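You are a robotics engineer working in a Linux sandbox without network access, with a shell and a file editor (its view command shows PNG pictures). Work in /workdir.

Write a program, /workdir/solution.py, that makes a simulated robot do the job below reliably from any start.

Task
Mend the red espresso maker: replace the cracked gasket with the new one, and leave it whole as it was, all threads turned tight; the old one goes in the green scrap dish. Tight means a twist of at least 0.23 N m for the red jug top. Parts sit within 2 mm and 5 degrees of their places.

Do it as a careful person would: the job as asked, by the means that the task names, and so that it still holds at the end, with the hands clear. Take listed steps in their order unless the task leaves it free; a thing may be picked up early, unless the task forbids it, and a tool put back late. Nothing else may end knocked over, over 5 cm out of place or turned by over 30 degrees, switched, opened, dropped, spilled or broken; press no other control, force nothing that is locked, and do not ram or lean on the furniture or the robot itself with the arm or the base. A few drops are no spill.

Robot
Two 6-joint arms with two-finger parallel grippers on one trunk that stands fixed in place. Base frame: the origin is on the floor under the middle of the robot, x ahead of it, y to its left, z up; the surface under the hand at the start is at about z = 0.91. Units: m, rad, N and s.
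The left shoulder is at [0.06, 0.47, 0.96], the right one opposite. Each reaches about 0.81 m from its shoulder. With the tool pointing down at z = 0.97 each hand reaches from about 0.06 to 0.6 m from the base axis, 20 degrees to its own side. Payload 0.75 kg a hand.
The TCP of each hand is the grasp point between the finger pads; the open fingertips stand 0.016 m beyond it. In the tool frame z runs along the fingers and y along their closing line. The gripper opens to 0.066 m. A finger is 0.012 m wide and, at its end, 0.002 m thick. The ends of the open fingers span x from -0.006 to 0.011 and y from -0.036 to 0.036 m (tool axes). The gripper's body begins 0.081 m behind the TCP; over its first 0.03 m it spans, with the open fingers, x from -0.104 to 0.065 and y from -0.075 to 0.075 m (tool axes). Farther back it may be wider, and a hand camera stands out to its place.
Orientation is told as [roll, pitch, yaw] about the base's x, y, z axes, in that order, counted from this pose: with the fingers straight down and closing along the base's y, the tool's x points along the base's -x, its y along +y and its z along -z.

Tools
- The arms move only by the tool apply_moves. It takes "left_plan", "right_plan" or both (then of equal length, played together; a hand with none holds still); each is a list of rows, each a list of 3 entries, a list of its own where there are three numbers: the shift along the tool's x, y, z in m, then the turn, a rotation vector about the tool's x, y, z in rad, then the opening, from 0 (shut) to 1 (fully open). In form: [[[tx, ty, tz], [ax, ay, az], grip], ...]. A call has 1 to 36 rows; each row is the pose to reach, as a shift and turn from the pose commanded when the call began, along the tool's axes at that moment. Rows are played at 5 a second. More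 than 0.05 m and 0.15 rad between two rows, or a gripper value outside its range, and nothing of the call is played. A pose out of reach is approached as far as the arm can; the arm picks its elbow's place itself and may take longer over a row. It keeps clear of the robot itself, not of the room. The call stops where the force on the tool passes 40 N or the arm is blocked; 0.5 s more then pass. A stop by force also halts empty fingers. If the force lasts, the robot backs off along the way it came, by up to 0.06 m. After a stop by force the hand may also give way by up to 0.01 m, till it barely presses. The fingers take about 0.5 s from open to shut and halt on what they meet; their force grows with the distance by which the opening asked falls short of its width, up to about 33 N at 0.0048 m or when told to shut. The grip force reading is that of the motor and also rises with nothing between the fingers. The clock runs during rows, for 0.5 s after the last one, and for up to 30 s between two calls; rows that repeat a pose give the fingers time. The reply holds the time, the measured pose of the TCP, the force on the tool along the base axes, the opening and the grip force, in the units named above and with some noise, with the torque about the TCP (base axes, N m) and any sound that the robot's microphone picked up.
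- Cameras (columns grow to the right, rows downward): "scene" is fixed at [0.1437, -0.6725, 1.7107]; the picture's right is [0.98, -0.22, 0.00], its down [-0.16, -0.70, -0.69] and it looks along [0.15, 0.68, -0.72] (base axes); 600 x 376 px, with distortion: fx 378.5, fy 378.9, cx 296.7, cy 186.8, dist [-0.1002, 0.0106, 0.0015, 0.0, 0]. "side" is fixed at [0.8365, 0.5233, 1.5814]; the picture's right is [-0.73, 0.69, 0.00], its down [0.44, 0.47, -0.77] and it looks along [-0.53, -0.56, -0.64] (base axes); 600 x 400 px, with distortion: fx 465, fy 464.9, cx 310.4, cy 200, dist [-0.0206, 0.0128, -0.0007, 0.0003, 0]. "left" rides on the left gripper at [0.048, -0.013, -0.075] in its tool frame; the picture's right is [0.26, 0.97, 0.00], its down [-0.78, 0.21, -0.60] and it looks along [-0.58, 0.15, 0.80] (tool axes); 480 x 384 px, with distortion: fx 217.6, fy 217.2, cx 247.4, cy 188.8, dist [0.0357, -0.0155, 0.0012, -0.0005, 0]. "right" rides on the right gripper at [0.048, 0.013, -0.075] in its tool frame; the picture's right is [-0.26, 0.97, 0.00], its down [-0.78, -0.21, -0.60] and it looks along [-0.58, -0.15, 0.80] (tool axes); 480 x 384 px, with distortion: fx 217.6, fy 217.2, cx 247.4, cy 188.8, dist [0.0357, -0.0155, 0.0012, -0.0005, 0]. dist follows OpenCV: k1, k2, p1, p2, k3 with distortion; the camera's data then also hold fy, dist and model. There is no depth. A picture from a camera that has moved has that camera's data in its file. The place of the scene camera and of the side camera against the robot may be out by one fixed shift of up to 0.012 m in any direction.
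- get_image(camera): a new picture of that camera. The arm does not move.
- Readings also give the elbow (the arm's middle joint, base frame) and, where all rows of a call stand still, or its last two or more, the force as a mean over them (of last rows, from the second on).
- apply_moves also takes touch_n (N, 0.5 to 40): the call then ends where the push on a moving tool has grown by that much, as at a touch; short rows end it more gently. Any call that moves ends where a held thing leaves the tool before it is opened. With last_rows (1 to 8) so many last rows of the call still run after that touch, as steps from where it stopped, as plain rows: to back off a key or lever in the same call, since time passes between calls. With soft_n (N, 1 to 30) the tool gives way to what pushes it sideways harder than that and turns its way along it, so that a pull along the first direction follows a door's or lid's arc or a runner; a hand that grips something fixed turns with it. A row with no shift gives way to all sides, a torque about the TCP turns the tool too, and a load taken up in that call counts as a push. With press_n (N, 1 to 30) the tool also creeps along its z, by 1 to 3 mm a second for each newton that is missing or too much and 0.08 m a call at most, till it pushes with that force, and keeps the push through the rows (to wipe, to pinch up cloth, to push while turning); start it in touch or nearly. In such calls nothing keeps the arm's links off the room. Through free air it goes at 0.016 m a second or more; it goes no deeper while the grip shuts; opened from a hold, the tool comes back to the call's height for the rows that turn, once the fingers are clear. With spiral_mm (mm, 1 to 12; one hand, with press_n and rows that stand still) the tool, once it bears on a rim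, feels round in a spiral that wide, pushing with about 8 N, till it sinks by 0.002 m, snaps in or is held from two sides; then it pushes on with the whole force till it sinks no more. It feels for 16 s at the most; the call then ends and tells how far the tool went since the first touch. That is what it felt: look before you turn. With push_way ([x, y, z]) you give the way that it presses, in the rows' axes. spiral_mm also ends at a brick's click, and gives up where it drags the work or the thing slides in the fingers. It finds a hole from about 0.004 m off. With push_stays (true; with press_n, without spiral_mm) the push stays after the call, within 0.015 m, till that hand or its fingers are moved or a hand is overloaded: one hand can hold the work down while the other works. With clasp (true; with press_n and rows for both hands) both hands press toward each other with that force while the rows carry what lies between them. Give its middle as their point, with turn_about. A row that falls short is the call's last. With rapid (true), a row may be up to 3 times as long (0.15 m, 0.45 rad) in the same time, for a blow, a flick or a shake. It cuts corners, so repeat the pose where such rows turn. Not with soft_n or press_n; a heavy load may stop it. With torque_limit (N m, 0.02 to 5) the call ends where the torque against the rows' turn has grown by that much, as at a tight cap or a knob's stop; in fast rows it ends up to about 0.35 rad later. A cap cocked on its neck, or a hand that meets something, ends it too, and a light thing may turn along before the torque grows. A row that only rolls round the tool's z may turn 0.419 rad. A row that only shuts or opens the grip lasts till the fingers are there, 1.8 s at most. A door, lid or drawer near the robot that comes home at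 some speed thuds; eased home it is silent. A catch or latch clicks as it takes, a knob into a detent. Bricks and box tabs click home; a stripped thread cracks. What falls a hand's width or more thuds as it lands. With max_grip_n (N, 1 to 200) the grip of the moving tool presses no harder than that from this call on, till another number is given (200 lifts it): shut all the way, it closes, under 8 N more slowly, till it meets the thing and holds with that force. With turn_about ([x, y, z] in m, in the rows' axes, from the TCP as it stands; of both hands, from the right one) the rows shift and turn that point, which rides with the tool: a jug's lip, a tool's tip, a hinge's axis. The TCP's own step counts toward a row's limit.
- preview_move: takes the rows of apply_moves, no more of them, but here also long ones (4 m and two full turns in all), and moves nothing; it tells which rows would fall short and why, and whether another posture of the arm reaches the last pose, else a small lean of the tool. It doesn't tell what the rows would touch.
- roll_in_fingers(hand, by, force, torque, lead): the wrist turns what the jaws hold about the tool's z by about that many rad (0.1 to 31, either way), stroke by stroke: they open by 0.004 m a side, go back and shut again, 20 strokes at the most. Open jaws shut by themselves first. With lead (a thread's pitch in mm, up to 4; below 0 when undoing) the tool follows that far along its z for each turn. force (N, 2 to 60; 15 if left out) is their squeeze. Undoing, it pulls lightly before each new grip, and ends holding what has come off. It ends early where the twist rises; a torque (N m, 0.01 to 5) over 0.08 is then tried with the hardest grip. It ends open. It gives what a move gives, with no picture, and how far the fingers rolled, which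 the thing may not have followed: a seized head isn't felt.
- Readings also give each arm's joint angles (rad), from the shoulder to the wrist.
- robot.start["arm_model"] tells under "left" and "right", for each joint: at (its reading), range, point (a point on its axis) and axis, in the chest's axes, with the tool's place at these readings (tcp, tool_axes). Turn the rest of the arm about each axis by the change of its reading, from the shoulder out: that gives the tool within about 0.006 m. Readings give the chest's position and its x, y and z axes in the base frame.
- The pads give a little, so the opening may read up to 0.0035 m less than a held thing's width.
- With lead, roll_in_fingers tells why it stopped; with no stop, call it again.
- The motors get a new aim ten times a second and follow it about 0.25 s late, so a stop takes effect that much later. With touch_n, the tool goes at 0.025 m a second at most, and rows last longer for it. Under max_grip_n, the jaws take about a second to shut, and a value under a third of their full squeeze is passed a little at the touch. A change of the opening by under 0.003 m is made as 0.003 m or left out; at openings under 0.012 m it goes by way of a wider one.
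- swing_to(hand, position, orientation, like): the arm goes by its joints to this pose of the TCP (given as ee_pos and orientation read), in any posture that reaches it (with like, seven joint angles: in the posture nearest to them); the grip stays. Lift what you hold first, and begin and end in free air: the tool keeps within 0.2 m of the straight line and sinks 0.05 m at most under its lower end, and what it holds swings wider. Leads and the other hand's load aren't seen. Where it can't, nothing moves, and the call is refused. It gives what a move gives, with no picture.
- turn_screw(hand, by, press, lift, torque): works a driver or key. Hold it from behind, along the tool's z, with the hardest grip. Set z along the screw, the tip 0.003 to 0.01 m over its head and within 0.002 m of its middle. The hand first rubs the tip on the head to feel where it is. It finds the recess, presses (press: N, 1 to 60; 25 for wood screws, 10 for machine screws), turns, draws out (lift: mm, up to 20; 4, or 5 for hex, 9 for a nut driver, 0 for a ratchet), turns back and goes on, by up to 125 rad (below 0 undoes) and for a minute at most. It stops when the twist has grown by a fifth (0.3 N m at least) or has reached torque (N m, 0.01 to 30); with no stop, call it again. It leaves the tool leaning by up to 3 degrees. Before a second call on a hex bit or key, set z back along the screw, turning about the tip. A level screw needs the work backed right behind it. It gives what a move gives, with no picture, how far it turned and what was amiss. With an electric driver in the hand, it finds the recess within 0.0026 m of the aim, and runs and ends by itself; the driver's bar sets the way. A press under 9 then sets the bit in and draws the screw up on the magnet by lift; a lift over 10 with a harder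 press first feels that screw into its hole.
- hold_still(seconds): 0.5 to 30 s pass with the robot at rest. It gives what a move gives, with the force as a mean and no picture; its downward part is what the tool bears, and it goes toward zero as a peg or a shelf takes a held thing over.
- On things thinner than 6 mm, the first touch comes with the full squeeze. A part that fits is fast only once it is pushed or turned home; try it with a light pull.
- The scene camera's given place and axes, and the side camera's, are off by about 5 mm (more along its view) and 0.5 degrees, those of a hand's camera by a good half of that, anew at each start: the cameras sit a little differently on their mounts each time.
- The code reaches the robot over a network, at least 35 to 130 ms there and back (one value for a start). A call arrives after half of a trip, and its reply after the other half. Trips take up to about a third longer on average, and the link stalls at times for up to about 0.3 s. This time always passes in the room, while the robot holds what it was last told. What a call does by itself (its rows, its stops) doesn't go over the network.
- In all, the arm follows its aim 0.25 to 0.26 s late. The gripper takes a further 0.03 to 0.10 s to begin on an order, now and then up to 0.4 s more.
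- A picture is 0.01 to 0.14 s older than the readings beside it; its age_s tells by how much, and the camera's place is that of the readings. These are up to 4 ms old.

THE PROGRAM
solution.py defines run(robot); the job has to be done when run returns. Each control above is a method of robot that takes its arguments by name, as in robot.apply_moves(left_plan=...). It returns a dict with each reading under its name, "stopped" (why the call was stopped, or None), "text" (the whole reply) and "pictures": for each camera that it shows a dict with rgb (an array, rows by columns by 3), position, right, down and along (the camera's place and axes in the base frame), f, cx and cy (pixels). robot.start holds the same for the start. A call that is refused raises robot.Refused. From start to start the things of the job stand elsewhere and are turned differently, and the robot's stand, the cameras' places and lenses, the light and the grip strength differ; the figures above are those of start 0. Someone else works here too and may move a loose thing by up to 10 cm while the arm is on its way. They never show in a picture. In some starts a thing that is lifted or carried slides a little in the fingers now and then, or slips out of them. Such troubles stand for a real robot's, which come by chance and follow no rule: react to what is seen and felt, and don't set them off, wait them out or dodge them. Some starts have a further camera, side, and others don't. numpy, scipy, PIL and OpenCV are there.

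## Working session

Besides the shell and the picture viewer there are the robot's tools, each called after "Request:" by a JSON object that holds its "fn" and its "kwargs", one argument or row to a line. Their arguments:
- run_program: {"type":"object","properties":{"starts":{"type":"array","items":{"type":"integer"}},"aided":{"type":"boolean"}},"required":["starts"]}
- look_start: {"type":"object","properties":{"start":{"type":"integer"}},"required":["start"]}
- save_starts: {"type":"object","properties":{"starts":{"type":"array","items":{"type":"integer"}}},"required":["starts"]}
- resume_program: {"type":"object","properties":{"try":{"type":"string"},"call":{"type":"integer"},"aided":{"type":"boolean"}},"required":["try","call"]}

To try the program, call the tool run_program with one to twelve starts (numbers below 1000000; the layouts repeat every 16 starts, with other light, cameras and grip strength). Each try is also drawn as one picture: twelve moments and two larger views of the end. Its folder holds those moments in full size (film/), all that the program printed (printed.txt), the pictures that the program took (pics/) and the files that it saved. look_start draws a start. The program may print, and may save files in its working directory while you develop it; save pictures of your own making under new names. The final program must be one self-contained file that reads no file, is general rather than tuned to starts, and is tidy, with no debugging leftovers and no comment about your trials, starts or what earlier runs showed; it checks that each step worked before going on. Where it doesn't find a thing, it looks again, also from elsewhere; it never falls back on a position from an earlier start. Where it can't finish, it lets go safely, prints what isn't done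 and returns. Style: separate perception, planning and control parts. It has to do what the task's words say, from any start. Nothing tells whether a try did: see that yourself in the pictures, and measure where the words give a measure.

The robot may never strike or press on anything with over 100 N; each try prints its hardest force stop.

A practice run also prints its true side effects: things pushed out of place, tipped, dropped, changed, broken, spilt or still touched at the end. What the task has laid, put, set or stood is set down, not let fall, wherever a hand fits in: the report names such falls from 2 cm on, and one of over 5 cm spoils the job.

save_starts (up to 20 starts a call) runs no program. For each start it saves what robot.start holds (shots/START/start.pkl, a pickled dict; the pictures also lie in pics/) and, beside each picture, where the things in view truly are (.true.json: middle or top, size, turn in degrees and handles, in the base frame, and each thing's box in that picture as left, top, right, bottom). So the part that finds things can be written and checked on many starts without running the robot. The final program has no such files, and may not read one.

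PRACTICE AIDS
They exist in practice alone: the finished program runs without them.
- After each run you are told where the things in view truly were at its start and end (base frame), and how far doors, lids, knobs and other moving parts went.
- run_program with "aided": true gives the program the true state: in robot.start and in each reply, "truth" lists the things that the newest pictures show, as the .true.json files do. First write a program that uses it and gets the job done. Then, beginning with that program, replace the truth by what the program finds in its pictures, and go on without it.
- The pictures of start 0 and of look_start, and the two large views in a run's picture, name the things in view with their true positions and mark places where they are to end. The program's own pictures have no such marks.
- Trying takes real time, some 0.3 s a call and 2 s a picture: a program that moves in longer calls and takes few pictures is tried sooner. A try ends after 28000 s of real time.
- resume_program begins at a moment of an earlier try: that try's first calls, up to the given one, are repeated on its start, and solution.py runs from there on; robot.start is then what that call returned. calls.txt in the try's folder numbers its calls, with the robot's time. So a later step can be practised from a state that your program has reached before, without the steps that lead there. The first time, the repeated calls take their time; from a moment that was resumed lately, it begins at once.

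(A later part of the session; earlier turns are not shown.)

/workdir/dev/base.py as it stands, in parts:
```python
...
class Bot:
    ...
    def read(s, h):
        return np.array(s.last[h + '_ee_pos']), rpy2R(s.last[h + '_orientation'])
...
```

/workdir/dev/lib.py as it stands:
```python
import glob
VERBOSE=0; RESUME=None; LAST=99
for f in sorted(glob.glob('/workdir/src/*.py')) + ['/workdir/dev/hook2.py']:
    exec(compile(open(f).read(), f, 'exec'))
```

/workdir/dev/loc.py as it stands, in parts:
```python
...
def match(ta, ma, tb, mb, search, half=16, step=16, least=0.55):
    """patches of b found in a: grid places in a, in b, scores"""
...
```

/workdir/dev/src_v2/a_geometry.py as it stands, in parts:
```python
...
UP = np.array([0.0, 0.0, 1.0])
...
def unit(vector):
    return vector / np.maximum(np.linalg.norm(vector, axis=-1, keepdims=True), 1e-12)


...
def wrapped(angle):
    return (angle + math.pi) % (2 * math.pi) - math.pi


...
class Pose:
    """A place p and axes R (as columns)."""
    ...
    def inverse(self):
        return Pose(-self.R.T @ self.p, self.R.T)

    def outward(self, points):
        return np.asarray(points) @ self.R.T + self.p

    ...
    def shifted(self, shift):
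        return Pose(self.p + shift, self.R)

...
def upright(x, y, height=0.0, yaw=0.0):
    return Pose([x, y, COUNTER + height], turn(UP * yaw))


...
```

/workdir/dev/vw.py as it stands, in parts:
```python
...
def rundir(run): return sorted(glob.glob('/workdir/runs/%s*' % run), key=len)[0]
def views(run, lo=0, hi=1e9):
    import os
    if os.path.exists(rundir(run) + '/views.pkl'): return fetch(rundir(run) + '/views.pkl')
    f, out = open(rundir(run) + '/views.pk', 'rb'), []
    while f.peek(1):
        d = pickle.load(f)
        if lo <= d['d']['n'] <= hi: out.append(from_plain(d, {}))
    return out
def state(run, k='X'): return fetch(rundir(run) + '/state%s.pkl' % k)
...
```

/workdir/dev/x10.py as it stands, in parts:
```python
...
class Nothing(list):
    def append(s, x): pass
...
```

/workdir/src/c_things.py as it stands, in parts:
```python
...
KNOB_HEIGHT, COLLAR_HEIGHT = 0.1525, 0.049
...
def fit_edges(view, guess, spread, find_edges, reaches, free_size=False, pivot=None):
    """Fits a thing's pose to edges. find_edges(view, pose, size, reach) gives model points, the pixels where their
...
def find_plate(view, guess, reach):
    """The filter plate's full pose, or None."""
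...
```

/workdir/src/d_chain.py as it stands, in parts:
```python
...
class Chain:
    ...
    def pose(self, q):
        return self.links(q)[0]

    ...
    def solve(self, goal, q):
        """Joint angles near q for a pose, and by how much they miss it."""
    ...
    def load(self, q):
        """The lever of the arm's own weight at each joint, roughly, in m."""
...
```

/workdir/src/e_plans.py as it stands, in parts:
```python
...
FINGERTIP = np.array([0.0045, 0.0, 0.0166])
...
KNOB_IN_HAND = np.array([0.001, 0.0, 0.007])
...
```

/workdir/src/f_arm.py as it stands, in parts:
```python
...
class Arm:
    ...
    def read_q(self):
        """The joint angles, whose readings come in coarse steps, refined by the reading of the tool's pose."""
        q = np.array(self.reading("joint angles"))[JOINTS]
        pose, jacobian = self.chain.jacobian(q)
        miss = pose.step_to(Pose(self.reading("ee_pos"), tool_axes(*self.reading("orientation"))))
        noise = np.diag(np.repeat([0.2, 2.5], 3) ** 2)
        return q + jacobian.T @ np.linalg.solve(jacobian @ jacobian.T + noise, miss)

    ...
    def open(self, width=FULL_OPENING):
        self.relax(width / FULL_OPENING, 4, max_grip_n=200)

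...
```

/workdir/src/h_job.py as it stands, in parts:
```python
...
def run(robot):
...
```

```bash
cd /workdir; for f in runs/052_start*/log.txt; do echo "== $f"; grep -E "CRANK|VERDICT" $f | cut -d' ' -f2- | cut -c1-210; done
```

```text
== runs/052_start16/log.txt
CRANK 7:30 14:26 22:14 29:07 37:02 53:07 70:06 73:08
CRANK 39:04 32:03 26:11 23:10 20:17 18:20 15:22 12:26 9:27 7:35 2:06 0:11 -1:32 -1:49 -1:69
VERDICT False -1.0000
CRANK 7:16 13:26 20:20 28:13 35:08 52:09 69:10 72:07
CRANK 40:07 33:09 26:13 22:01 20:04 17:11 14:06 11:07 8:09 6:07 3:18 1:26 0:37 0:44 -1:55
VERDICT True 0.0000
== runs/052_start17/log.txt
CRANK 4:38 12:32 19:21 26:10 34:05 51:04 68:07 71:09
CRANK 59:08 52:07 44:07 37:03 30:05 27:11 25:13 22:11 19:10 16:06 13:09 10:10 7:05 3:02 1:00 -2:02 -5:03 -7:04 -10:08 -13:07 -16:05 -19:03
VERDICT False -19.0000
CRANK -13:32 -5:09 2:11 7:31 15:23 22:07 29:06 47:07 53:07
CRANK 68:10 61:10 53:07 46:13 39:06 32:11 25:19 22:19 19:19 16:14 15:32 12:32 8:15 5:09 2:09 -2:04 -4:10 -8:04 -9:15 -12:12 -16:05 -18:14
VERDICT False -18.0000
CRANK -10:08 -7:37 -1:35 7:16 13:30 20:20 27:15 45:06 51:05
CRANK 66:11 59:09 51:06 44:07 37:06 31:08 28:06 25:10 23:15 20:17 17:17 14:14 12:23 9:24 9:23 7:24 6:24 5:23 3:37 1:31 -2:44 -1:29
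CRANK -1:29 -1:52
VERDICT False -1.0000
CRANK 2:37 9:24 17:21 24:13 31:12 48:10 65:05 68:10
CRANK 53:10 45:12 38:06 31:14 24:06 21:11 18:08 16:18 13:21 12:33 9:12 8:31 6:31 2:06 0:19 -3:10 -3:45 -4:50
VERDICT False -4.0000
CRANK 2:28 7:39 15:24 23:10 30:03 47:04 65:04 67:03
CRANK 64:05 57:05 50:06 43:06 36:11 29:06 26:11 24:19 21:15 18:23 15:14 13:26 10:33 7:27 5:41 2:42 1:60
VERDICT True 1.0000
== runs/052_start20/log.txt
CRANK 6:31 14:25 21:22 29:09 37:03 53:07 70:10 74:03
CRANK 38:08 31:05 24:11 22:08 19:13 17:12 13:14 12:26 11:26 8:24 5:33 3:35 0:36 -2:45 -2:77
VERDICT True -2.0000
CRANK 3:37 10:33 18:16 25:14 32:13 49:06 67:00 69:17
CRANK 41:04 35:09 27:05 25:04 23:07 21:08 17:04 14:03 12:17 10:21 7:31 5:35 2:28 -1:32 0:69
VERDICT True -1.0000
== runs/052_start21/log.txt
CRANK 5:33 13:23 20:11 28:06 35:06 52:02 68:13 71:10
CRANK 39:09 32:12 25:11 23:18 19:07 17:14 14:17 12:25 9:24 7:35 4:32 1:26 -1:33 0:52
VERDICT True 0.0000
CRANK 7:28 15:19 22:09 29:08 46:05 63:10 73:13
CRANK 53:15 45:12 38:12 31:06 24:14 21:14 19:23 15:11 13:27 11:38 8:36 6:37 3:39 -1:18 -4:15 -7:22 -7:55
VERDICT False -8.0000
CRANK 3:08 7:29 16:05 23:03 29:15 47:00 63:08 66:08
CRANK 40:07 33:08 25:00 23:14 20:08 18:11 14:04 11:04 10:23 7:22 6:32 2:15 -2:10 -4:12 -7:14 -8:46 -8:55
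VERDICT False -8.0000
CRANK 0:15 6:29 14:03 21:05 28:02 36:01 52:06 65:06
CRANK 43:09 35:08 28:09 25:11 23:18 21:26 17:17 15:31 12:26 10:35 7:31 4:41 1:35 -1:42 -2:87
VERDICT True -1.0000
== runs/052_start23/log.txt
CRANK 6:29 13:24 21:13 29:03 35:11 52:05 70:03 72:05
CRANK 47:04 40:03 30:07 23:13 22:12 21:14 18:07 17:18 14:18 11:22 9:28 3:04 1:09 1:42 1:74
VERDICT False 0.0000
CRANK 8:03 14:21 21:14 28:09 46:07 62:08 72:13
CRANK 45:04 36:07 31:00 25:03 22:09 19:10 17:12 14:11 13:24 10:21 7:25 4:31 2:36 -1:33 -4:34 -4:73
VERDICT True -4.0000
== runs/052_start24/log.txt
CRANK 7:32 14:18 22:08 29:09 36:07 53:02 70:01 73:06
CRANK 46:05 39:05 32:04 25:04 23:17 20:23 17:19 14:19 11:12 9:31 7:26 5:40 3:37 0:34 -1:51
VERDICT True -1.0000
CRANK 5:32 12:29 19:14 27:10 33:12 51:05 67:18 71:11
CRANK 42:06 34:03 28:08 21:15 18:17 16:22 13:28 10:22 8:31 5:34 2:26 2:59
VERDICT True 1.0000
== runs/052_start25/log.txt
CRANK 6:33 14:22 21:16 28:07 36:02 53:06 70:03 73:07
CRANK -2:16 5:07 12:02 20:02 26:00 32:08 49:12 63:04
CRANK 41:07 34:06 27:11 23:03 20:04 18:07 15:09 13:22 11:28 8:30 6:37 1:06 -2:05 -6:03 -7:24 -7:54
VERDICT False -7.0000
CRANK 2:07 7:25 17:04 22:11 29:10 46:09 63:11 66:13
CRANK 41:03 35:07 27:04 24:08 21:04 18:05 16:06 14:26 12:32 9:29 7:26 4:27 -1:03 -3:06 -6:06 -6:36 -6:52
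VERDICT False -6.0000
CRANK 2:05 7:30 14:25 22:14 29:18 46:08 63:10 67:02
CRANK 46:10 38:04 31:08 24:09 22:13 19:18 16:18 13:18 11:23 8:21 6:34 3:32 0:37 0:57
VERDICT True -1.0000
== runs/052_start26/log.txt
CRANK 6:33 13:18 20:16 28:03 35:06 52:06 69:09 72:12
CRANK 8:04 15:01 22:07 29:03 36:07 52:11 69:14 72:09
== runs/052_start28/log.txt
CRANK 6:23 13:20 20:19 27:11 35:09 52:08 69:02 72:10
CRANK -19:08 -11:10 -3:09 3:09 11:05 16:06 23:04 40:05 48:04
== runs/052_start29/log.txt
CRANK 7:35 15:21 22:13 29:13 37:07 54:02 71:12 74:09
CRANK 41:09 33:04 26:01 24:07 20:04 18:03 16:12 13:09 12:24 6:01 4:05 2:07 -1:06 -5:03 -7:05 -10:04 -13:05 -16:04 -18:04 -19:05
VERDICT False -19.0000
CRANK -10:06 -3:11 4:06 10:24 18:04 24:08 31:08 49:05 55:09
CRANK 39:04 33:08 25:07 23:08 20:10 18:07 15:09 14:11 12:23 7:04 4:01 4:29 1:28 -1:29 -3:45 -3:45 -3:47 -3:59
VERDICT True -3.0000
== runs/052_start30/log.txt
CRANK 6:36 13:25 20:18 28:10 36:07 52:08 69:13 72:10
CRANK 56:06 48:07 41:05 33:04 27:04 24:04 22:07 18:02 15:02 12:03 10:03 7:05 3:02 1:12 -2:02 -5:03 -8:12 -11:12 -14:04 -16:10 -19:06 -20:10
VERDICT False -20.0000
CRANK -13:11 -6:09 1:04 7:11 15:12 22:11 28:05 36:10 52:09
CRANK 53:01 45:06 39:06 32:07 25:09 23:09 19:08 18:09 15:11 13:13 11:22 8:21 5:32 3:28 1:36 0:49 -1:57
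VERDICT True 0.0000
== runs/052_start31/log.txt
CRANK 6:37 13:22 21:11 28:09 35:07 52:08 69:08 72:12
CRANK 41:06 34:12 26:11 24:10 21:15 18:16 16:24 13:24 10:24 9:32 6:34 4:36 0:27 0:42 -1:59
VERDICT True 0.0000
CRANK 7:21 13:26 21:10 29:07 46:07 63:11 72:11
CRANK 39:07 32:09 25:10 22:15 19:20 16:16 14:21 11:27 8:25 7:27 4:36 2:37 1:57
VERDICT True 1.0000
```

```bash
cd /workdir; ls runs/052_start25; ls runs | tr '\n' ' ' | tail -c 1500; echo; cat dev/x5.py; for i in 6 7 8 9 10; do echo "--- x$i"; head -c 900 dev/x$i.py; done
```

```text
calls.txt
film
film.png
log.pkl
log.txt
pics
printed.txt
solution.py
state0.pkl
state1.pkl
state2.pkl
state3.pkl
state4.pkl
state5.pkl
state6.pkl
state7.pkl
state8.pkl
stateX.pkl
views.pk
002_start0 003_start0 004_start0 005_start0 006_start0 007_start0 008_start0 009_start0 010_start0 011_start0 012_start0 013_start0 014_start0 015_start0 016_start0 017_start0 018_start0 019_start0 020_start0 021_start0 022_start0 023_start0 024_start0 025_start0 026_start0 027_start0 028_start0 028_start1 028_start2 028_start3 028_start4 028_start5 028_start6 028_start7 029_start10 029_start11 029_start12 029_start13 029_start14 029_start15 029_start8 029_start9 030_start0 031_start0 032_start0 033_start0 034_start0 035_start0 036_start0 037_start0 038_start0 039_start0 040_start0 041_start0 042_start1 042_start2 042_start3 042_start4 043_start1 043_start10 043_start11 043_start12 043_start13 043_start14 043_start2 043_start5 043_start6 043_start7 043_start8 043_start9 044_start2 045_start6 046_start2 047_start6 048_start1 048_start2 048_start3 048_start4 048_start6 049_start1 049_start11 049_start2 049_start3 049_start4 049_start6 050_start1 050_start2 051_start1 051_start11 051_start14 051_start2 051_start3 051_start4 051_start5 051_start6 052_start16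 052_start17 052_start20 052_start21 052_start23 052_start24 052_start25 052_start26 052_start28 052_start29 052_start30 052_start31 
_withdraw = Job.withdraw
def withdraw(self):
    say('VERDICT', truth('jug'), truth('boiler'), truth('new gasket'), truth('plate'), truth('old gasket'), truth('dish'))
    say('== LOOSENING TEST')
    self.arrange()
    with self.boiler_held():
        self.crank(1, 0.36, 1.6)
    _withdraw(self)
Job.withdraw = withdraw
--- x6
def tw():
    T = {t['name']: t for t in ROBOT.truth}; j, b = T['red jug top'], T['two-cup boiler']
    return (j['yaw'] - b['yaw'] + 90) % 360 - 90, b['yaw'], j['foot_top_z'], j['centre'][2]
def fine(self, sense, span, limit, step=0.025, back=0):
    world, hands, arm = self.world, self.hands, self.arms[self.setup.worker]
    jug = world.places["jug"]
    span, spanner = best_spanner(arm.chain, jug, sense, span)
    hands.travel(arm, arm.chain.leaned(spanner.pose(jug, 0, SPANNER_SLACK, 0.05)), FULL_OPENING)
    angle, torque = 0.0, 0.0; out = []
    for up in (0.022, 0.0):
        jug = hands.confirm(arm, "jug")
        goal = spanner.pose(jug, 0, SPANNER_SLACK, up)
        arm.move(goal, 0.005 + up / 4)
        arm.settle(goal, CRANK_SLACK)
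    arm.move(spanner.pose(jug, 0, 0.05), twist=0.04); angle = -0.05
    while angle < span - 0.01 and torque < limit:
        arm.follow([spanner.p--- x7
def tw():
    T = {t['name']: t for t in ROBOT.truth}; j, b = T['red jug top'], T['two-cup boiler']
    return (j['yaw'] - b['yaw'] + 90) % 360 - 90, b['yaw'], j['foot_top_z'], j['centre'][2]
def fine(self, sense, span, limit, step=0.025, back=0):
    world, hands, arm = self.world, self.hands, self.arms[self.setup.worker]
    jug = world.places["jug"]
    span, spanner = best_spanner(arm.chain, jug, sense, span)
    hands.travel(arm, arm.chain.leaned(spanner.pose(jug, 0, SPANNER_SLACK, 0.05)), FULL_OPENING)
    angle, torque = 0.0, 0.0; out = []
    for up in (0.022, 0.0):
        jug = hands.confirm(arm, "jug")
        goal = spanner.pose(jug, 0, SPANNER_SLACK, up)
        arm.move(goal, 0.005 + up / 4)
        arm.settle(goal, CRANK_SLACK)
    arm.move(spanner.pose(jug, 0, 0.05), twist=0.04); angle = -0.05
    while angle < span - 0.01 and torque < limit:
        arm.follow([spanner.p--- x8
def T_(key): return [t for t in ROBOT.truth if key in t['name']][0]
def tw():
    j, b = T_('red jug top'), T_('two-cup boiler')
    return (j['yaw'] - b['yaw'] + 90) % 360 - 90, b['yaw'], j['foot_top_z'], j['centre'][2]
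def fine(self, sense, span, limit, step=0.05):
    world, hands, arm = self.world, self.hands, self.arms[self.setup.worker]
    jug = world.places["jug"]
    span, spanner = best_spanner(arm.chain, jug, sense, span)
    hands.travel(arm, arm.chain.leaned(spanner.pose(jug, 0, SPANNER_SLACK, 0.05)), FULL_OPENING)
    torque = 0.0; out = []
    for up in (0.022, 0.0):
        jug = hands.confirm(arm, "jug")
        goal = spanner.pose(jug, 0, SPANNER_SLACK, up)
        arm.move(goal, 0.005 + up / 4)
        arm.settle(goal, CRANK_SLACK)
    arm.move(spanner.pose(jug, 0, 0.05), twist=0.04); angle = -0.05
    while angle < span - 0.01 and torque < limit:
        d = step if s--- x9
def T_(key): return ([t for t in ROBOT.truth if key in t['name']] or [None])[0]
def raw(): return T_('red jug top')['yaw'] - T_('two-cup boiler')['yaw']
def zs():
    j = T_('red jug top'); return '%d%d%d' % tuple(round(v * 1000) % 10 for v in (j['foot_top_z'][0], j['centre'][2], j['foot_top_z'][1]))
def offs(key):
    p, b = T_(key), T_('two-cup boiler')
    if not p: return np.array([9.0, 9.0])
    d = (np.array(p['centre'][:2]) - b['centre'][:2]) * 1000
    if 'jug' in key: d = d + 11.3 * heading(math.radians(p['yaw']))[:2]
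    return d
class Tw:
    def __init__(s): s.t = (raw() + 90) % 360 - 90; s.last = raw(); s.seen = []
    def __call__(s):
        r = raw(); s.t += (r - s.last + 180) % 360 - 180; s.last = r
        a = -math.radians(T_('two-cup boiler')['yaw']); s.seen.append([(turn(UP * a) @ np.r_[offs(k), 0])[:2] for k in ('plate', 'cracked')]); return s.t
def steps(self):
   --- x10
import resource
def T_(key): return ([t for t in ROBOT.truth if key in t['name']] or [None])[0]
def tw(): return (T_('red jug top')['yaw'] - T_('two-cup boiler')['yaw'] + 90) % 360 - 90
def zj(): return round(T_('red jug top')['foot_top_z'][0] * 1000 - 959)
def offs(key):
    p, b = T_(key), T_('two-cup boiler')
    if not p: return np.array([9.0, 9.0])
    d = (np.array(p['centre'][:2]) - b['centre'][:2]) * 1000
    return d + 11.3 * heading(math.radians(p['yaw']))[:2] if 'jug' in key else d
def parts():
    R = turn(UP * -math.radians(T_('two-cup boiler')['yaw']))[:2, :2]
    return [R @ offs(k) for k in ('plate', 'cracked')]
def dither(arm):
    arm.relax(); q = arm.command; seen = []
    for k in range(1, 15):
        c = q.copy(); c[0] += 0.004 + 0.0009 * k if k < 8 else 0.0009 * (14 - k) - 0.004; c[4] += 0.006 + 0.0011 * k if k < 11 else -0.005
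        arm.play([c]); seen.append(pa
```

```bash
cd /workdir; for f in runs/04[4-9]*/printed.txt runs/050*/printed.txt; do echo "== $f"; grep -v "^ *[0-9]* *settle" $f | cut -c1-420 | tail -14; done 2>/dev/null | head -c 15000
```

```text
== runs/044_start2/printed.txt
Traceback (most recent call last):
  File "solution.py", line 2486, in run
    print('RESUMED', folder, first); job = fetch(folder + '/state%d.pkl' % first)
                     ^^^^^^
UnboundLocalError: cannot access local variable 'folder' where it is not associated with a value
== runs/045_start6/printed.txt
Traceback (most recent call last):
  File "solution.py", line 2486, in run
    print('RESUMED', folder, first); job = fetch(folder + '/state%d.pkl' % first)
                     ^^^^^^
UnboundLocalError: cannot access local variable 'folder' where it is not associated with a value
== runs/046_start2/printed.txt
RESUMED /workdir/runs/043_start2 8
365 == STEP 8 stand the pot where it stood pics 0 0s clock 687.7000
382 holder 0.0624
421 FINE 1 16:0.01[b-171] 16:0.11[b-171] 18:0.02[b-171] 19:0.09[b-171] 21:0.03[b-171] 22:0.05[b-171] 23:0.12[b-171] 25:0.07[b-171] 27:0.09[b-171] 28:0.07[b-171] 29:0.03[b-171] 31:0.04[b-171] 33:0.08[b-171] 34:0.09[b-171] 34:0.10[b-171] 36:0.10[b-171] 38:0.09[b-171] 39:0.09[b-171] 41:0.05[b-171] 43:0.09[b-171] 43:0.04[b-171] 44:0.20[b-171] 46:0.14[b-171] 47:0.13[b-171] 49:0.06[b-171] 51:0.06[b-171] ([0.96, 1.067], 1.0
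470 FINE -1 51:0.06[b-171] 51:0.05[b-171] 49:0.03[b-171] 49:0.12[b-171] 48:0.04[b-171] 46:0.03[b-171] 43:0.05[b-171] 43:0.10[b-171] 40:0.02[b-171] 40:0.05[b-171] 37:0.10[b-171] 37:0.03[b-171] 34:0.08[b-171] 34:0.11[b-171] 33:0.04[b-171] 32:0.06[b-171] 30:0.12[b-171] 27:0.02[b-171] 27:0.03[b-171] 26:0.02[b-171] 24:0.07[b-171] 23:0.05[b-171] 20:0.04[b-171] 20:0.04[b-171] 18:0.09[b-171] 16:0.10[b-171] 15:0.11[b-171] 15:
510 FINE 1 16:0.06[b-176] 16:0.21[b-176] 15:0.31[b-175] 18:0.14[b-175] 20:0.09[b-175] 21:0.12[b-175] 22:0.17[b-175] 24:0.12[b-175] 26:0.06[b-175] 28:0.04[b-175] 29:0.01[b-175] 30:0.08[b-175] 31:0.09[b-175] 33:0.06[b-175] 34:0.11[b-175] 35:0.14[b-175] 37:0.14[b-175] 38:0.13[b-175] 40:0.13[b-175] 41:0.13[b-175] 42:0.11[b-175] 44:0.10[b-175] 45:0.09[b-175] 47:0.14[b-175] 48:0.09[b-175] 49:0.13[b-175] ([0.96, 1.067], 1.0
555 FINE -1 49:0.01[b-175] 49:0.06[b-175] 47:0.10[b-175] 46:0.05[b-175] 46:0.06[b-175] 44:0.04[b-175] 43:0.05[b-175] 42:0.01[b-175] 40:0.02[b-175] 38:0.09[b-175] 36:0.08[b-175] 36:0.03[b-175] 35:0.04[b-175] 34:0.09[b-175] 33:0.02[b-175] 30:0.03[b-175] 29:0.10[b-175] 28:0.01[b-175] 26:0.06[b-175] 25:0.01[b-175] 23:0.06[b-175] 22:0.08[b-175] 20:0.03[b-175] 19:0.09[b-175] 19:0.06[b-175] 17:0.00[b-175] 15:0.03[b-175] 15:
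563 == DONE pics 20 926s
563 TIME 926 cpu 13 {'swing_to': 90, 'get_image': 31, 'apply_moves': 793}
== runs/047_start6/printed.txt
RESUMED /workdir/runs/043_start6 8
361 == STEP 8 stand the pot where it stood pics 0 0s clock 716.6000
380 holder 0.0621
417 FINE 1 -26:0.20[b175] -26:0.35[b175] -26:0.49[b175] -24:0.49[b175] -23:0.31[b176] -21:0.28[b176] -20:0.26[b176] -17:0.17[b176] -15:0.09[b176] -14:0.08[b176] -13:0.10[b176] -11:0.06[b176] -9:0.06[b176] -8:0.13[b176] -7:0.05[b176] -5:0.08[b176] -4:0.08[b176] -3:0.09[b176] -1:0.02[b176] 0:0.08[b176] 2:0.14[b176] 3:0.07[b176] 5:0.14[b176] 6:0.12[b176] 8:0.11[b176] 9:0.15[b176] ([0.959, 1.066], 1.013) 0.0619
465 FINE -1 10:0.05[b175] 9:0.09[b175] 7:0.10[b175] 5:0.06[b175] 5:0.06[b175] 4:0.04[b175] 3:0.09[b175] 1:0.04[b175] 0:0.08[b175] -1:0.12[b175] -3:0.11[b175] -5:0.11[b175] -6:0.05[b175] -7:0.05[b175] -8:0.05[b175] -10:0.08[b175] -12:0.07[b175] -13:0.11[b175] -14:0.05[b175] -15:0.13[b175] -17:0.07[b175] -18:0.17[b175] -19:0.25[b175] -19:0.36[b175] -21:0.30[b175] -22:0.35[b175] -23:0.43[b175] -24:0.56[b175] -25:0.66[b1
507 FINE 1 -28:0.12[b172] -27:0.23[b172] -28:0.40[b173] -28:0.53[b173] -27:0.53[b174] -26:0.64[b174] -25:0.70[b174] -23:0.52[b174] -21:0.31[b175] -20:0.37[b175] -19:0.37[b175] -18:0.45[b175] -17:0.53[b175] -13:0.23[b175] -11:0.13[b175] -11:0.24[b175] -9:0.25[b175] -7:0.12[b175] -6:0.24[b175] -5:0.31[b175] -4:0.30[b175] -2:0.19[b175] 1:0.03[b175] 1:0.22[b175] 3:0.15[b175] 3:0.33[b175] ([0.959, 1.066], 1.013) 0.0619
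546 FINE -1 3:0.01[b175] 3:0.06[b175] 3:0.12[b175] 0:0.07[b175] -1:0.11[b175] -1:0.09[b175] -2:0.20[b175] -3:0.32[b175] -6:0.08[b175] -7:0.11[b175] -9:0.02[b175] -10:0.09[b175] -11:0.11[b175] -13:0.09[b175] -14:0.15[b175] -15:0.17[b175] -16:0.27[b175] -17:0.33[b175] -18:0.16[b174] -20:0.19[b174] -21:0.28[b174] -22:0.28[b174] -24:0.40[b175] -23:0.49[b174] -24:0.61[b174] ([0.959, 1.066], 1.012) 0.0621
555 == DONE pics 20 885s
555 TIME 885 cpu 12 {'swing_to': 96, 'get_image': 33, 'apply_moves': 745}
== runs/048_start1/printed.txt
345 == STEP 6 jug back pics 60 1017s clock 506.3000
347 valve (383.1 134.6 h0.0 t0.0 y75) None
347 carry jug left True (383.1 134.6 h6.0 t0.0 y-70)
374 jug height 0.0009
378 == STEP 7 tight pics 67 1109s clock 555.5000
390 twirl -4.3579 0.0972 -0.0036
402 twirl -4.3579 0.0873 -0.0033
407 valve (380.3 136.4 h0.0 t0.0 y65) 87.4478
407 setup left (380.3 136.4 h0.0 t0.0 y65) 102.0000
424 holder 0.0629
468 FINE -1 87:0.03[b-116] 86:0.04[b-116] 84:0.10[b-116] 81:0.03[b-116] 79:0.10[b-116] 76:0.05[b-116] 74:0.04[b-116] 72:0.07[b-116] 70:0.01[b-116] 67:0.05[b-116] 65:0.04[b-116] 63:0.05[b-116] 61:0.08[b-116] 58:0.13[b-116] 56:0.11[b-116] 55:0.18[b-116] 52:0.17[b-116] 50:0.22[b-116] 48:0.22[b-116] 46:0.24[b-116] 44:0.28[b-116] 41:0.29[b-116] 40:0.32[b-117] 38:0.29[b-117] 36:0.30[b-117] 35:0.54[b-117] 35:0.55[b-119] 34:
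493 FINE 1 35:0.03[b-131] 35:0.20[b-130] 35:0.28[b-128] 35:0.40[b-127] 37:0.37[b-126] 38:0.30[b-125] 39:0.31[b-124] 42:0.36[b-124] 44:0.31[b-124] 47:0.21[b-124] 49:0.29[b-124] 51:0.17[b-124] ([0.959, 1.068], 1.014) 0.0588
499 == DONE pics 84 1560s
499 TIME 1560 cpu 53 {'swing_to': 136, 'get_image': 123, 'apply_moves': 1248}
== runs/048_start2/printed.txt
109 == STEP 2 jug back pics 26 359s clock 155.8000
112 valve (355.6 193.0 h0.0 t0.0 y21) None
112 carry jug left True (355.6 193.0 h6.0 t0.0 y-125)
134 jug height 0.0008
138 == STEP 3 tight pics 33 435s clock 199.0000
149 twirl -4.3197 0.0294 -0.0030
163 twirl -4.3197 0.0761 -0.0033
168 valve (353.8 193.7 h0.0 t0.0 y18) 84.4235
168 setup left (353.8 193.7 h0.0 t0.0 y18) 42.0000
189 holder 0.0634
236 FINE -1 82:0.03[b-162] 80:0.02[b-162] 77:0.06[b-162] 75:0.08[b-162] 73:0.09[b-162] 71:0.11[b-162] 69:0.09[b-162] 68:0.11[b-163] 65:0.02[b-163] 63:0.01[b-163] 61:0.03[b-163] 59:0.06[b-163] 55:0.05[b-163] 53:0.08[b-163] 52:0.09[b-163] 50:0.06[b-163] 47:0.07[b-163] 44:0.07[b-163] 42:0.07[b-163] 39:0.04[b-163] 38:0.05[b-163] 36:0.10[b-163] 33:0.01[b-163] 31:0.04[b-163] 28:0.08[b-163] 24:0.03[b-163] 23:0.05[b-163] 23:
262 FINE 1 23:0.17[b-173] 25:0.10[b-172] 28:0.06[b-172] 31:0.05[b-172] 33:0.02[b-172] 35:0.06[b-172] 38:0.06[b-172] 41:0.02[b-172] 42:0.10[b-172] 43:0.11[b-172] 46:0.07[b-172] 48:0.05[b-172] ([0.96, 1.067], 1.013) 0.0620
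268 == DONE pics 50 967s
268 TIME 967 cpu 35 {'swing_to': 122, 'get_image': 80, 'apply_moves': 727}
== runs/048_start3/printed.txt
233 == STEP 6 jug back pics 51 674s clock 349.1000
235 valve (418.9 170.5 h0.0 t0.0 y74) None
235 carry jug left True (418.9 170.5 h6.0 t0.0 y-72)
259 jug height 0.0007
263 == STEP 7 tight pics 58 748s clock 397.8000
273 twirl -4.3579 0.0783 -0.0029
286 twirl -4.3579 0.0604 -0.0029
291 valve (418.2 170.9 h0.0 t0.0 y70) 79.0026
291 setup left (418.2 170.9 h0.0 t0.0 y70) 96.0000
306 holder 0.0634
353 FINE -1 80:0.03[b-109] 77:0.04[b-109] 76:0.07[b-109] 72:0.01[b-109] 71:0.06[b-109] 67:0.05[b-109] 65:0.03[b-109] 63:0.07[b-109] 61:0.08[b-109] 60:0.07[b-109] 58:0.09[b-109] 55:0.06[b-109] 54:0.16[b-109] 52:0.20[b-109] 49:0.18[b-109] 47:0.26[b-109] 45:0.23[b-109] 44:0.19[b-110] 41:0.23[b-110] 39:0.28[b-110] 38:0.24[b-111] 37:0.28[b-112] 33:0.09[b-112] 33:0.38[b-112] 33:0.46[b-114] 33:0.44[b-116] 33:0.46[b-118] 33:
379 FINE 1 33:0.08[b-136] 33:0.26[b-135] 35:0.15[b-134] 36:0.37[b-134] 38:0.31[b-134] 39:0.45[b-133] 42:0.36[b-133] 44:0.29[b-133] 47:0.28[b-133] 50:0.13[b-133] 52:0.23[b-133] 54:0.11[b-133] ([0.96, 1.067], 1.013) 0.0581
385 == DONE pics 75 1269s
385 TIME 1269 cpu 47 {'swing_to': 143, 'get_image': 118, 'apply_moves': 958}
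== runs/048_start4/printed.txt
296 == STEP 7 tight pics 62 917s clock 452.1000
307 twirl -4.3579 0.0782 -0.0029
320 twirl -4.3579 0.1337 -0.0029
325 valve (355.3 216.8 h0.0 t0.0 y5) 80.7862
325 setup left (355.3 216.8 h0.0 t0.0 y5) 36.0000
366 holder 0.0650
368 SETBACK the fingers did not close on the boiler's waist
371 valve (353.4 214.5 h0.0 t0.0 y4) 80.2989
371 setup left (353.4 214.5 h0.0 t0.0 y4) 36.0000
388 holder 0.0623
432 FINE -1 79:0.04[b-177] 77:0.12[b-177] 73:0.04[b-177] 72:0.09[b-177] 69:0.04[b-177] 68:0.09[b-177] 66:0.11[b-177] 63:0.08[b-177] 60:0.04[b-177] 59:0.03[b-177] 56:0.09[b-177] 55:0.12[b-177] 52:0.08[b-177] 50:0.08[b-177] 46:0.06[b-177] 44:0.10[b-177] 43:0.10[b-177] 42:0.21[b-177] 40:0.28[b-177] 38:0.34[b-177] 37:0.26[b-178] 35:0.30[b-178] 33:0.33[b-178] 27:0.08[b-177] 24:0.05[b-177] 22:0.03[b-177] 21:0.09[b-178] 20:
458 FINE 1 19:0.13[b180] 20:0.23[b180] 24:0.10[b180] 26:0.09[b180] 29:0.03[b180] 30:0.09[b180] 32:0.32[b180] 34:0.33[b180] 36:0.39[b-180] 38:0.32[b-180] 41:0.31[b-180] 43:0.24[b-180] ([0.96, 1.067], 1.013) 0.0619
464 == DONE pics 84 1554s
464 TIME 1554 cpu 54 {'swing_to': 168, 'get_image': 122, 'apply_moves': 1210}
== runs/048_start6/printed.txt
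114 == STEP 2 jug back pics 26 391s clock 169.4000
117 valve (350.1 203.5 h0.0 t0.0 y6) None
117 carry jug left True (350.1 203.5 h6.0 t0.0 y-99)
137 jug height 0.0004
141 == STEP 3 tight pics 33 471s clock 214.9000
152 twirl -4.3197 0.1181 -0.0030
164 twirl -4.3197 0.0725 -0.0031
169 valve (348.0 204.1 h0.0 t0.0 y1) 126.4667
169 setup left (348.0 204.1 h0.0 t0.0 y1) 36.0000
184 holder 0.0626
222 FINE -1 126:0.05[b-179] 124:0.08[b-179] 122:0.01[b-179] 120:0.11[b-179] 118:0.05[b-179] 116:0.03[b-179] 112:0.08[b-179] 110:0.02[b-179] 108:0.05[b-179] 106:0.05[b-179] 104:0.07[b-179] 102:0.09[b-179] 99:0.10[b-179] 98:0.13[b-179] 96:0.06[b-179] 95:0.09[b-180] 92:0.10[b-180] 91:0.20[b-180] 88:0.16[b-180] 86:0.20[b-180] 84:0.23[b-180] 82:0.23[b-180] 79:0.20[b-180] 77:0.24[b-180] 75:0.30[b-180] 75:0.60[b180] 75:0.62
249 FINE 1 75:0.12[b178] 76:0.36[b178] 78:0.33[b178] 80:0.36[b178] 83:0.31[b178] 84:0.31[b179] 87:0.24[b179] 89:0.25[b179] 92:0.19[b179] 94:0.23[b179] 96:0.20[b179] 99:0.20[b179] ([0.96, 1.067], 1.013) 0.0624
255 == DONE pics 50 906s
255 TIME 906 cpu 33 {'swing_to': 123, 'get_image': 78, 'apply_moves': 669}
== runs/049_start1/printed.txt
431 FINE -1 -21:07 -21:19 -21:55 (-111.0, [0.959, 1.067], 1.013) 0.0629
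441 SETBACK the jug has moved
451 valve (377.1 152.8 h0.0 t0.0 y68) -18.7266
451 setup left (377.1 152.8 h0.0 t0.0 y68) 108.0000
469 holder 0.0629
482 FINE -1 -21:00 -20:30 -20:61 (-114.0, [0.959, 1.067], 1.013) 0.0629
492 SETBACK the jug has moved
502 valve (377.7 152.6 h0.0 t0.0 y66) -19.4127
502 setup left (377.7 152.6 h0.0 t0.0 y66) 108.0000
528 holder 0.0636
546 FINE -1 -21:06 -21:27 -21:23 -20:27 -21:35 -21:42 -21:61 (-127.0, [0.959, 1.067], 1.013) 0.0617
565 FINE 1 -20:34 -15:10 -11:08 -6:11 -2:18 (-129.0, [0.96, 1.067], 1.013) 0.0605
571 == DONE pics 108 2216s
571 TIME 2216 cpu 67 {'swing_to': 412, 'get_image': 175, 'apply_moves': 1564}
== runs/049_start11/printed.txt
371 setup left (313.6 126.3 h0.0 t0.0 y-1) 24.0000
388 holder 0.0636
401 FINE -1 -48:12 -48:35 -49:58 (179.0, [0.959, 1.066], 1.013) 0.0636
402    not located right
408 SETBACK swing_to was refused: it found no way there; nothing moved
413 valve (312.5 126.5 h0.0 t0.0 y-1) -48.0345
413 setup left (312.5 126.5 h0.0 t0.0 y-1) 24.0000
428 holder 0.0629
442 FINE -1 -49:03 -51:19 -53:40 -54:53 (-180.0, [0.959, 1.066], 1.013) 0.0624
443    not located right
461 FINE 1 -53:11 -48:04 -44:04 -39:10 -35:06 (180.0, [0.959, 1.066], 1.013) 0.0622
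462    not located right
467 == DONE pics 80 1908s
467 TIME 1908 cpu 48 {'swing_to': 266, 'get_image': 141, 'apply_moves': 1447}
== runs/049_start2/printed.txt
238 twirl 4.4641 0.1681 0.0009
239 TOP (196.0, -164.0, [0.965, 1.073], 1.019)
241 LIFTED (196.0, -164.0, [0.967, 1.074], 1.021)
248 SET (181.0, 177.0, [0.965, 1.073], 1.019)
250 == STEP 4 test pics 44 939s clock 357.3000
261 twirl -4.3459 0.1191 -0.0032
277 twirl -4.3459 0.0764 -0.0031
282 valve (347.8 201.0 h0.0 t0.0 y-10) 51.8468
282 setup left (347.8 201.0 h0.0 t0.0 y-10) 30.0000
304 holder 0.0634
338 FINE -1 51:03 49:06 44:10 42:03 41:03 37:06 35:14 32:10 28:09 26:09 24:10 22:15 19:12 17:12 15:20 12:22 10:26 7:28 4:30 1:25 -1:44 0:83 (168.0, [0.959, 1.067], 1.013) 0.0634
357 FINE 1 1:36 5:33 9:28 15:20 20:06 (169.0, [0.96, 1.067], 1.013) 0.0630
363 == DONE pics 61 1377s
363 TIME 1377 cpu 39 {'swing_to': 186, 'get_image': 94, 'apply_moves': 1058}
== runs/049_start3/printed.txt
377 == STEP 7 jug pics 71 1313s clock 568.0000
379 valve (428.2 169.9 h0.0 t0.0 y57) None
379 carry jug left True (428.2 169.9 h6.0 t0.0 y-123)
401 jug height 0.0033
405 == STEP 8 test pics 78 1404s clock 613.0000
417 twirl -4.3459 0.0853 -0.0027
431 twirl -4.3459 0.0755 -0.0031
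436 valve (425.6 173.0 h0.0 t0.0 y49) 51.2996
436 setup left (425.6 173.0 h0.0 t0.0 y49) 90.0000
456 holder 0.0632
489 FINE -1 51:01 48:07 45:07 43:11 39:01 37:02 33:04 30:07 28:06 25:06 23:04 20:08 17:08 15:10 13:09 10:19 8:20 5:26 2:23 -1:26 -3:34 -3:71 (-132.0, [0.959, 1.067], 1.013) 0.0632
508 FINE 1 -2:28 1:45 6:37 10:27 15:21 (-130.0, [0.96, 1.067], 1.013) 0.0628
516 == DONE pics 95 1778s
516 TIME 1778 cpu 58 {'swing_to': 229, 'get_image': 160, 'apply_moves': 1331}
== runs/049_start4/printed.txt
388 SETBACK the jug has moved
390 valve (339.2 204.7 h0.0 t0.0 y12) None
390 carry jug left True (339.2 204.7 h6.0 t0.0 y-168)
415 jug height 0.0007
419 == STEP 8 test pics 79 1454s clock 615.9000
430 twirl -4.3459 0.0538 -0.0030
443 twirl -4.3459 0.1008 -0.0028
448 valve (337.8 202.9 h0.0 t0.0 y8) 47.9085
448 setup left (337.8 202.9 h0.0 t0.0 y8) 36.0000
469 holder 0.0627
517 FINE -1 49:03 48:06 44:00 42:09 39:02 37:04 33:04 29:02 25:04 24:09 20:04 16:07 15:08 13:09 10:06 8:01 4:09 -1:04 -2:08 -4:03 -6:03 -10:04 -12:06 -16:08 -19:05 -21:03 -24:07 -26:06 -30:04 -32:03 -35:02 -38:02 -41:02 -44:03 -47:13 -48:33 -49:47 (-172.0, [0.959, 1.067], 1.013) 0.0623
536 FINE 1 -48:11 -44:07 -39:07 -35:10 -30:11 (-172.0, [0.959, 1.066], 1.013) 0.0623
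544 == DONE pics 96 1964s
544 TIME 1964 cpu 60 {'swing_to': 250, 'get_image': 152, 'apply_moves': 1504}
== runs/049_start6/printed.txt
269 twirl 4.4044 0.1463 -0.0002
270 TOP (190.0, -166.0, [0.965, 1.072], 1.019)
272 LIFTED (190.0, -166.0, [0.985, 1.092], 1.039)
276 SET (155.0, -166.0, [0.965, 1.072], 1.019)
278 == STEP 4 test pics 50 1028s clock 401.8000
287 twirl -4.3459 0.0970 -0.0032
299 twirl -4.3459 0.0741 -0.0030
305 valve (
```

```bash
cd /workdir; cat > dev/q6.py <<'EOF'
exec(open('/workdir/dev/vw.py').read())
import re
from multiprocessing import Pool
def one(run):
  out=[]
  L = open(rundir(run)+'/log.txt').read().splitlines()
  log = {n:(name,k,r) for n,name,k,r in pickle.load(open(rundir(run)+'/log.pkl','rb'))}
  job = state(run, 1)
  V = views(run)
  def pose_at(n, hand):
      v = [v for v in V if v.n < n and v.camera == hand][-1]
      arm = job.arms[hand]; arm.link.readings = log[n][2]; q = arm.read_q()
      # errors: carry the view's tool pose along by the joint change
      return v.tool @ (arm.chain.pose(v.q).inverse() @ arm.chain.pose(q))
  necks=[]; heights=None
  for line in L:
    n = int(line.split()[0]) if line.split()[0].isdigit() else 0
    if re.match(r'\d+ centre \S+$', line): necks.append(n)
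    m = re.match(r'\d+ carry jug (\w+) True \((\S+) (\S+) h6.0 t0.0 y(\S+)\)', line)
    if m: carry = (n, m[1], upright(float(m[2])/1000, float(m[3])/1000, 0.006, math.radians(float(m[4])))); hn=None; nk = necks[-2:]
    if 'jug height' in line and 'carry' in dir() and carry and hn is None: hn = n
    m = re.match(r'\d+ VERDICT (\S+) (\S+)', line)
    if m:
        n0, hand, T = carry
        pv = [v for v in V if v.n <= n0][-2]
        plate = find_plate(pv, T.shifted(UP*0.0584), 0.01)
        vs = [v for v in V if v.n <= hn][-3:] + [[v for v in V if v.n > hn][0]]
        R = vs[2].tool.R; ax = np.array([unit(R[:,0]*[1,1,0]), unit(R[:,1]*[1,1,0])])
        s = '%s %s %4s |' % (run[-2:], m[1][0], m[2][:-5])
        A=[];b=[]
        for k in nk:
            P = pose_at(k, pv.camera); y = unit(P.R[:,1]*[1,1,0]); A.append(y[:2]); b.append(y[:2] @ P.outward(FINGERTIP)[:2])
        neck = np.r_[np.linalg.solve(A, b), 0]
        s += ' plate-neck %s' % (ax @ (plate.p - neck) * 1000).round(2)
        for v, h in zip(vs[1:], (0.023, 0.007, 0.007)):
            g = Pose(v.tool.outward(KNOB_IN_HAND) - UP*KNOB_HEIGHT, T.R) if v is not vs[-1] else T
            j, _, share = fit_edges(v, g, [0.003, 0.003, 0.003, 0, 0, 0], jug_edges, (15, 8, 4, 3))
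            s += ' | %s h%.1f' % ((ax @ (j.p - plate.p) * 1000).round(2), j.height*1000)
            if v is vs[1]: s += ' inhand %s' % (ax @ (j.p - g.p)*1000).round(2)
        s += ' handle %d tilt %s' % (math.degrees(wrapped(T.yaw - vs[2].tool.yaw)), (ax @ vs[1].tool.R[:,2]*1000).round(0))
        out.append(s); carry=None
  return out
with Pool(4) as p:
  for o in p.map(one, sys.argv[1:]): print('\n'.join(o))
EOF
python3 dev/q6.py 052_start16 052_start17 052_start20 052_start21 052_start23 052_start24 052_start25 052_start29 052_start30 052_start31
```

```text
Still running in the background as job /tmp/bash_jobs.1000/d21ace035541 (pid 12343).
```

```bash
cd /workdir; kill -- -$(cat /tmp/bash_jobs.1000/d21ace035541/pid); cat /tmp/bash_jobs.1000/d21ace035541/stderr | tail -5; nproc; sed -i 's/^with Pool(4) as p:/for r in sys.argv[1:]: print("\\n".join(one(r)), flush=True)/; /p.map(one/d' dev/q6.py; time timeout 200 python3 dev/q6.py 052_start16
```

```text
2
16 F   -1 | plate-neck [2.82 1.53] | [0.11 1.1 ] h20.1 inhand [-0.01 -0.45] | [-0.13 -1.03] h7.2 | [-0.67 -0.55] h6.3 handle 0 tilt [  5. -15.]
16 T    0 | plate-neck [1.92 3.16] | [-0.26  1.79] h19.8 inhand [-0.27 -0.51] | [ 0.49 -1.34] h7.1 | [ 0.46 -1.68] h6.4 handle 0 tilt [  2. -10.]
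real	0m2.151s
user	0m1.868s
sys	0m0.312s
```

```bash
cd /workdir; timeout 300 python3 dev/q6.py 052_start17 052_start20 052_start21 052_start23 052_start24 052_start25 052_start29 052_start30 052_start31; awk '$1>=195 && $1<=290' runs/052_start16/log.txt | cut -c1-150
```

```text
17 F  -19 | plate-neck [-0.38 -1.45] | [0.04 0.98] h20.0 inhand [-0.05 -0.44] | [ 0.07 -2.01] h7.8 | [0.3  0.57] h6.3 handle 74 tilt [ -7. -18.]
17 F  -18 | plate-neck [0.54 2.77] | [-0.43  1.83] h16.7 inhand [ 0.06 -0.29] | [ 0.48 -2.41] h6.7 | [ 0.29 -2.19] h6.5 handle 44 tilt [  7. -16.]
17 F   -1 | plate-neck [-0.37 -0.54] | [ 1.18 -0.14] h18.7 inhand [-0.03  0.15] | [-1.06  0.44] h6.5 | [-0.    0.44] h6.3 handle 179 tilt [-15.   1.]
17 F   -4 | plate-neck [-0.45 -0.77] | [1.36 2.55] h19.8 inhand [ 0.37 -0.56] | [-0.2  -0.73] h7.4 | [0.4  0.33] h6.3 handle 74 tilt [-11. -22.]
17 T    1 | plate-neck [ 0.36 -0.44] | [0.84 1.65] h24.0 inhand [-0.37 -0.88] | [-1.28 -1.42] h7.4 | [-0.53  0.02] h6.4 handle 74 tilt [-17. -25.]
20 T   -2 | plate-neck [-0.87  1.29] | [1.39 3.1 ] h19.5 inhand [-0.63 -0.53] | [-0.5  -1.26] h7.2 | [ 0.25 -0.42] h6.9 handle 0 tilt [-12. -19.]
20 T   -1 | plate-neck [-0.54  1.64] | [2.19 0.75] h20.7 inhand [ 0.32 -0.33] | [-0.55 -0.68] h7.3 | [0.13 0.19] h6.8 handle 0 tilt [ -3. -22.]
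21 T    0 | plate-neck [ 0.43 -1.19] | [-0.58  1.45] h21.1 inhand [ 0.46 -0.66] | [0.44 0.13] h7.4 | [0.11 0.54] h7.0 handle 14 tilt [  5. -25.]
21 F   -8 | plate-neck [-0.14  0.5 ] | [-0.92  2.02] h16.8 inhand [ 0.39 -0.53] | [ 0.92 -0.52] h7.0 | [ 0.6  -0.33] h7.0 handle 14 tilt [  6. -14.]
21 F   -8 | plate-neck [ 0.04 -0.29] | [-0.44  2.02] h22.2 inhand [ 1.01 -0.58] | [-0.12 -0.31] h7.7 | [0.24 0.6 ] h7.1 handle 15 tilt [  8. -24.]
21 T   -1 | plate-neck [-0.31 -0.08] | [1.87 1.44] h21.5 inhand [-0.15 -0.49] | [ 0.06 -0.09] h6.6 | [0.24 0.13] h6.5 handle 59 tilt [-14. -12.]
23 F    0 | plate-neck [0.11 0.7 ] | [-0.27  0.97] h24.8 inhand [-0.96  0.13] | [ 0.44 -1.14] h7.0 | [ 0.17 -0.02] h6.5 handle -45 tilt [6. 3.]
23 T   -4 | plate-neck [0.46 1.7 ] | [0.59 0.69] h19.6 inhand [-1.14  0.47] | [-0.12 -1.51] h7.0 | [-0.42 -0.77] h6.4 handle -59 tilt [-3.  9.]
24 T   -1 | plate-neck [-0.37 -0.25] | [2.04 1.48] h20.7 inhand [-1.08 -0.34] | [-0.8  -0.59] h6.7 | [-0.41 -0.28] h6.2 handle 90 tilt [-13.  -7.]
24 T    1 | plate-neck [0.26 0.54] | [-0.91 -0.99] h23.2 inhand [0.1 0.1] | [-0.21 -0.25] h6.8 | [0.08 0.43] h6.2 handle 75 tilt [3. 6.]
25 F   -7 | plate-neck [-1.01  0.98] | [0.28 1.76] h21.1 inhand [-1.09 -0.22] | [-0.2  -1.12] h6.9 | [-0.09 -0.24] h6.3 handle 45 tilt [ -5. -16.]
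25 F   -6 | plate-neck [-0.9   1.19] | [1.43 1.26] h21.9 inhand [-0.57 -0.41] | [-0.37 -0.59] h6.9 | [-0.04  0.13] h6.3 handle 58 tilt [-12. -13.]
25 T   -1 | plate-neck [-0.45  0.64] | [1.22 0.65] h22.8 inhand [-0.72 -0.29] | [-0.36 -1.11] h6.9 | [-0.22 -0.1 ] h6.3 handle 59 tilt [-15. -16.]
29 F  -19 | plate-neck [-1.32  2.18] | [1.42 1.37] h18.2 inhand [-0.62 -0.36] | [-0.76 -0.61] h7.0 | [-0.28  0.16] h6.6 handle 0 tilt [-16. -18.]
29 T   -3 | plate-neck [-0.78  1.94] | [0.25 1.57] h18.9 inhand [-0.29 -0.35] | [-0.91 -0.46] h7.0 | [-0.47  0.17] h6.6 handle 0 tilt [-14. -10.]
30 F  -20 | plate-neck [-1.58 -2.03] | [1.64 1.14] h21.2 inhand [-0.09 -0.14] | [-0.63 -0.17] h6.8 | [0.4  0.55] h6.1 handle 59 tilt [-11.  -4.]
30 T    0 | plate-neck [ 1.42 -0.79] | [0.12 2.13] h20.9 inhand [ 0.45 -0.25] | [-0.32 -1.05] h7.2 | [-0.37  0.7 ] h6.5 handle 0 tilt [  0. -14.]
31 T    0 | plate-neck [-1.2  -0.85] | [-0.8   1.24] h21.6 inhand [-0.46 -0.04] | [ 1.2  -1.14] h7.4 | [0.17 0.11] h6.7 handle -15 tilt [  9. -13.]
31 T    1 | plate-neck [-2.15  0.12] | [-1.66  1.33] h20.9 inhand [-0.1  -0.11] | [ 0.82 -0.8 ] h7.1 | [ 0.83 -0.42] h6.9 handle -15 tilt [ 18. -16.]
212 centre 0.0562
223 centre 0.0545 [ 0.33 -0.1   0.35 -6.38  6.8   9.37]
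234 centre 0.0560
243 centre 0.0545 [-0.03  0.48 -0.06 -4.04 25.31 -1.53]
246 == STEP 6 screw the jug on tight pics 47 699s clock 371.4000
248 valve (378.4 119.7 h0.0 t0.0 y52) None
248 carry jug left True (378.4 119.7 h6.0 t0.0 y-128)
269 jug height 0.0010
283 twirl -4.3459 0.0567 -0.0030
```

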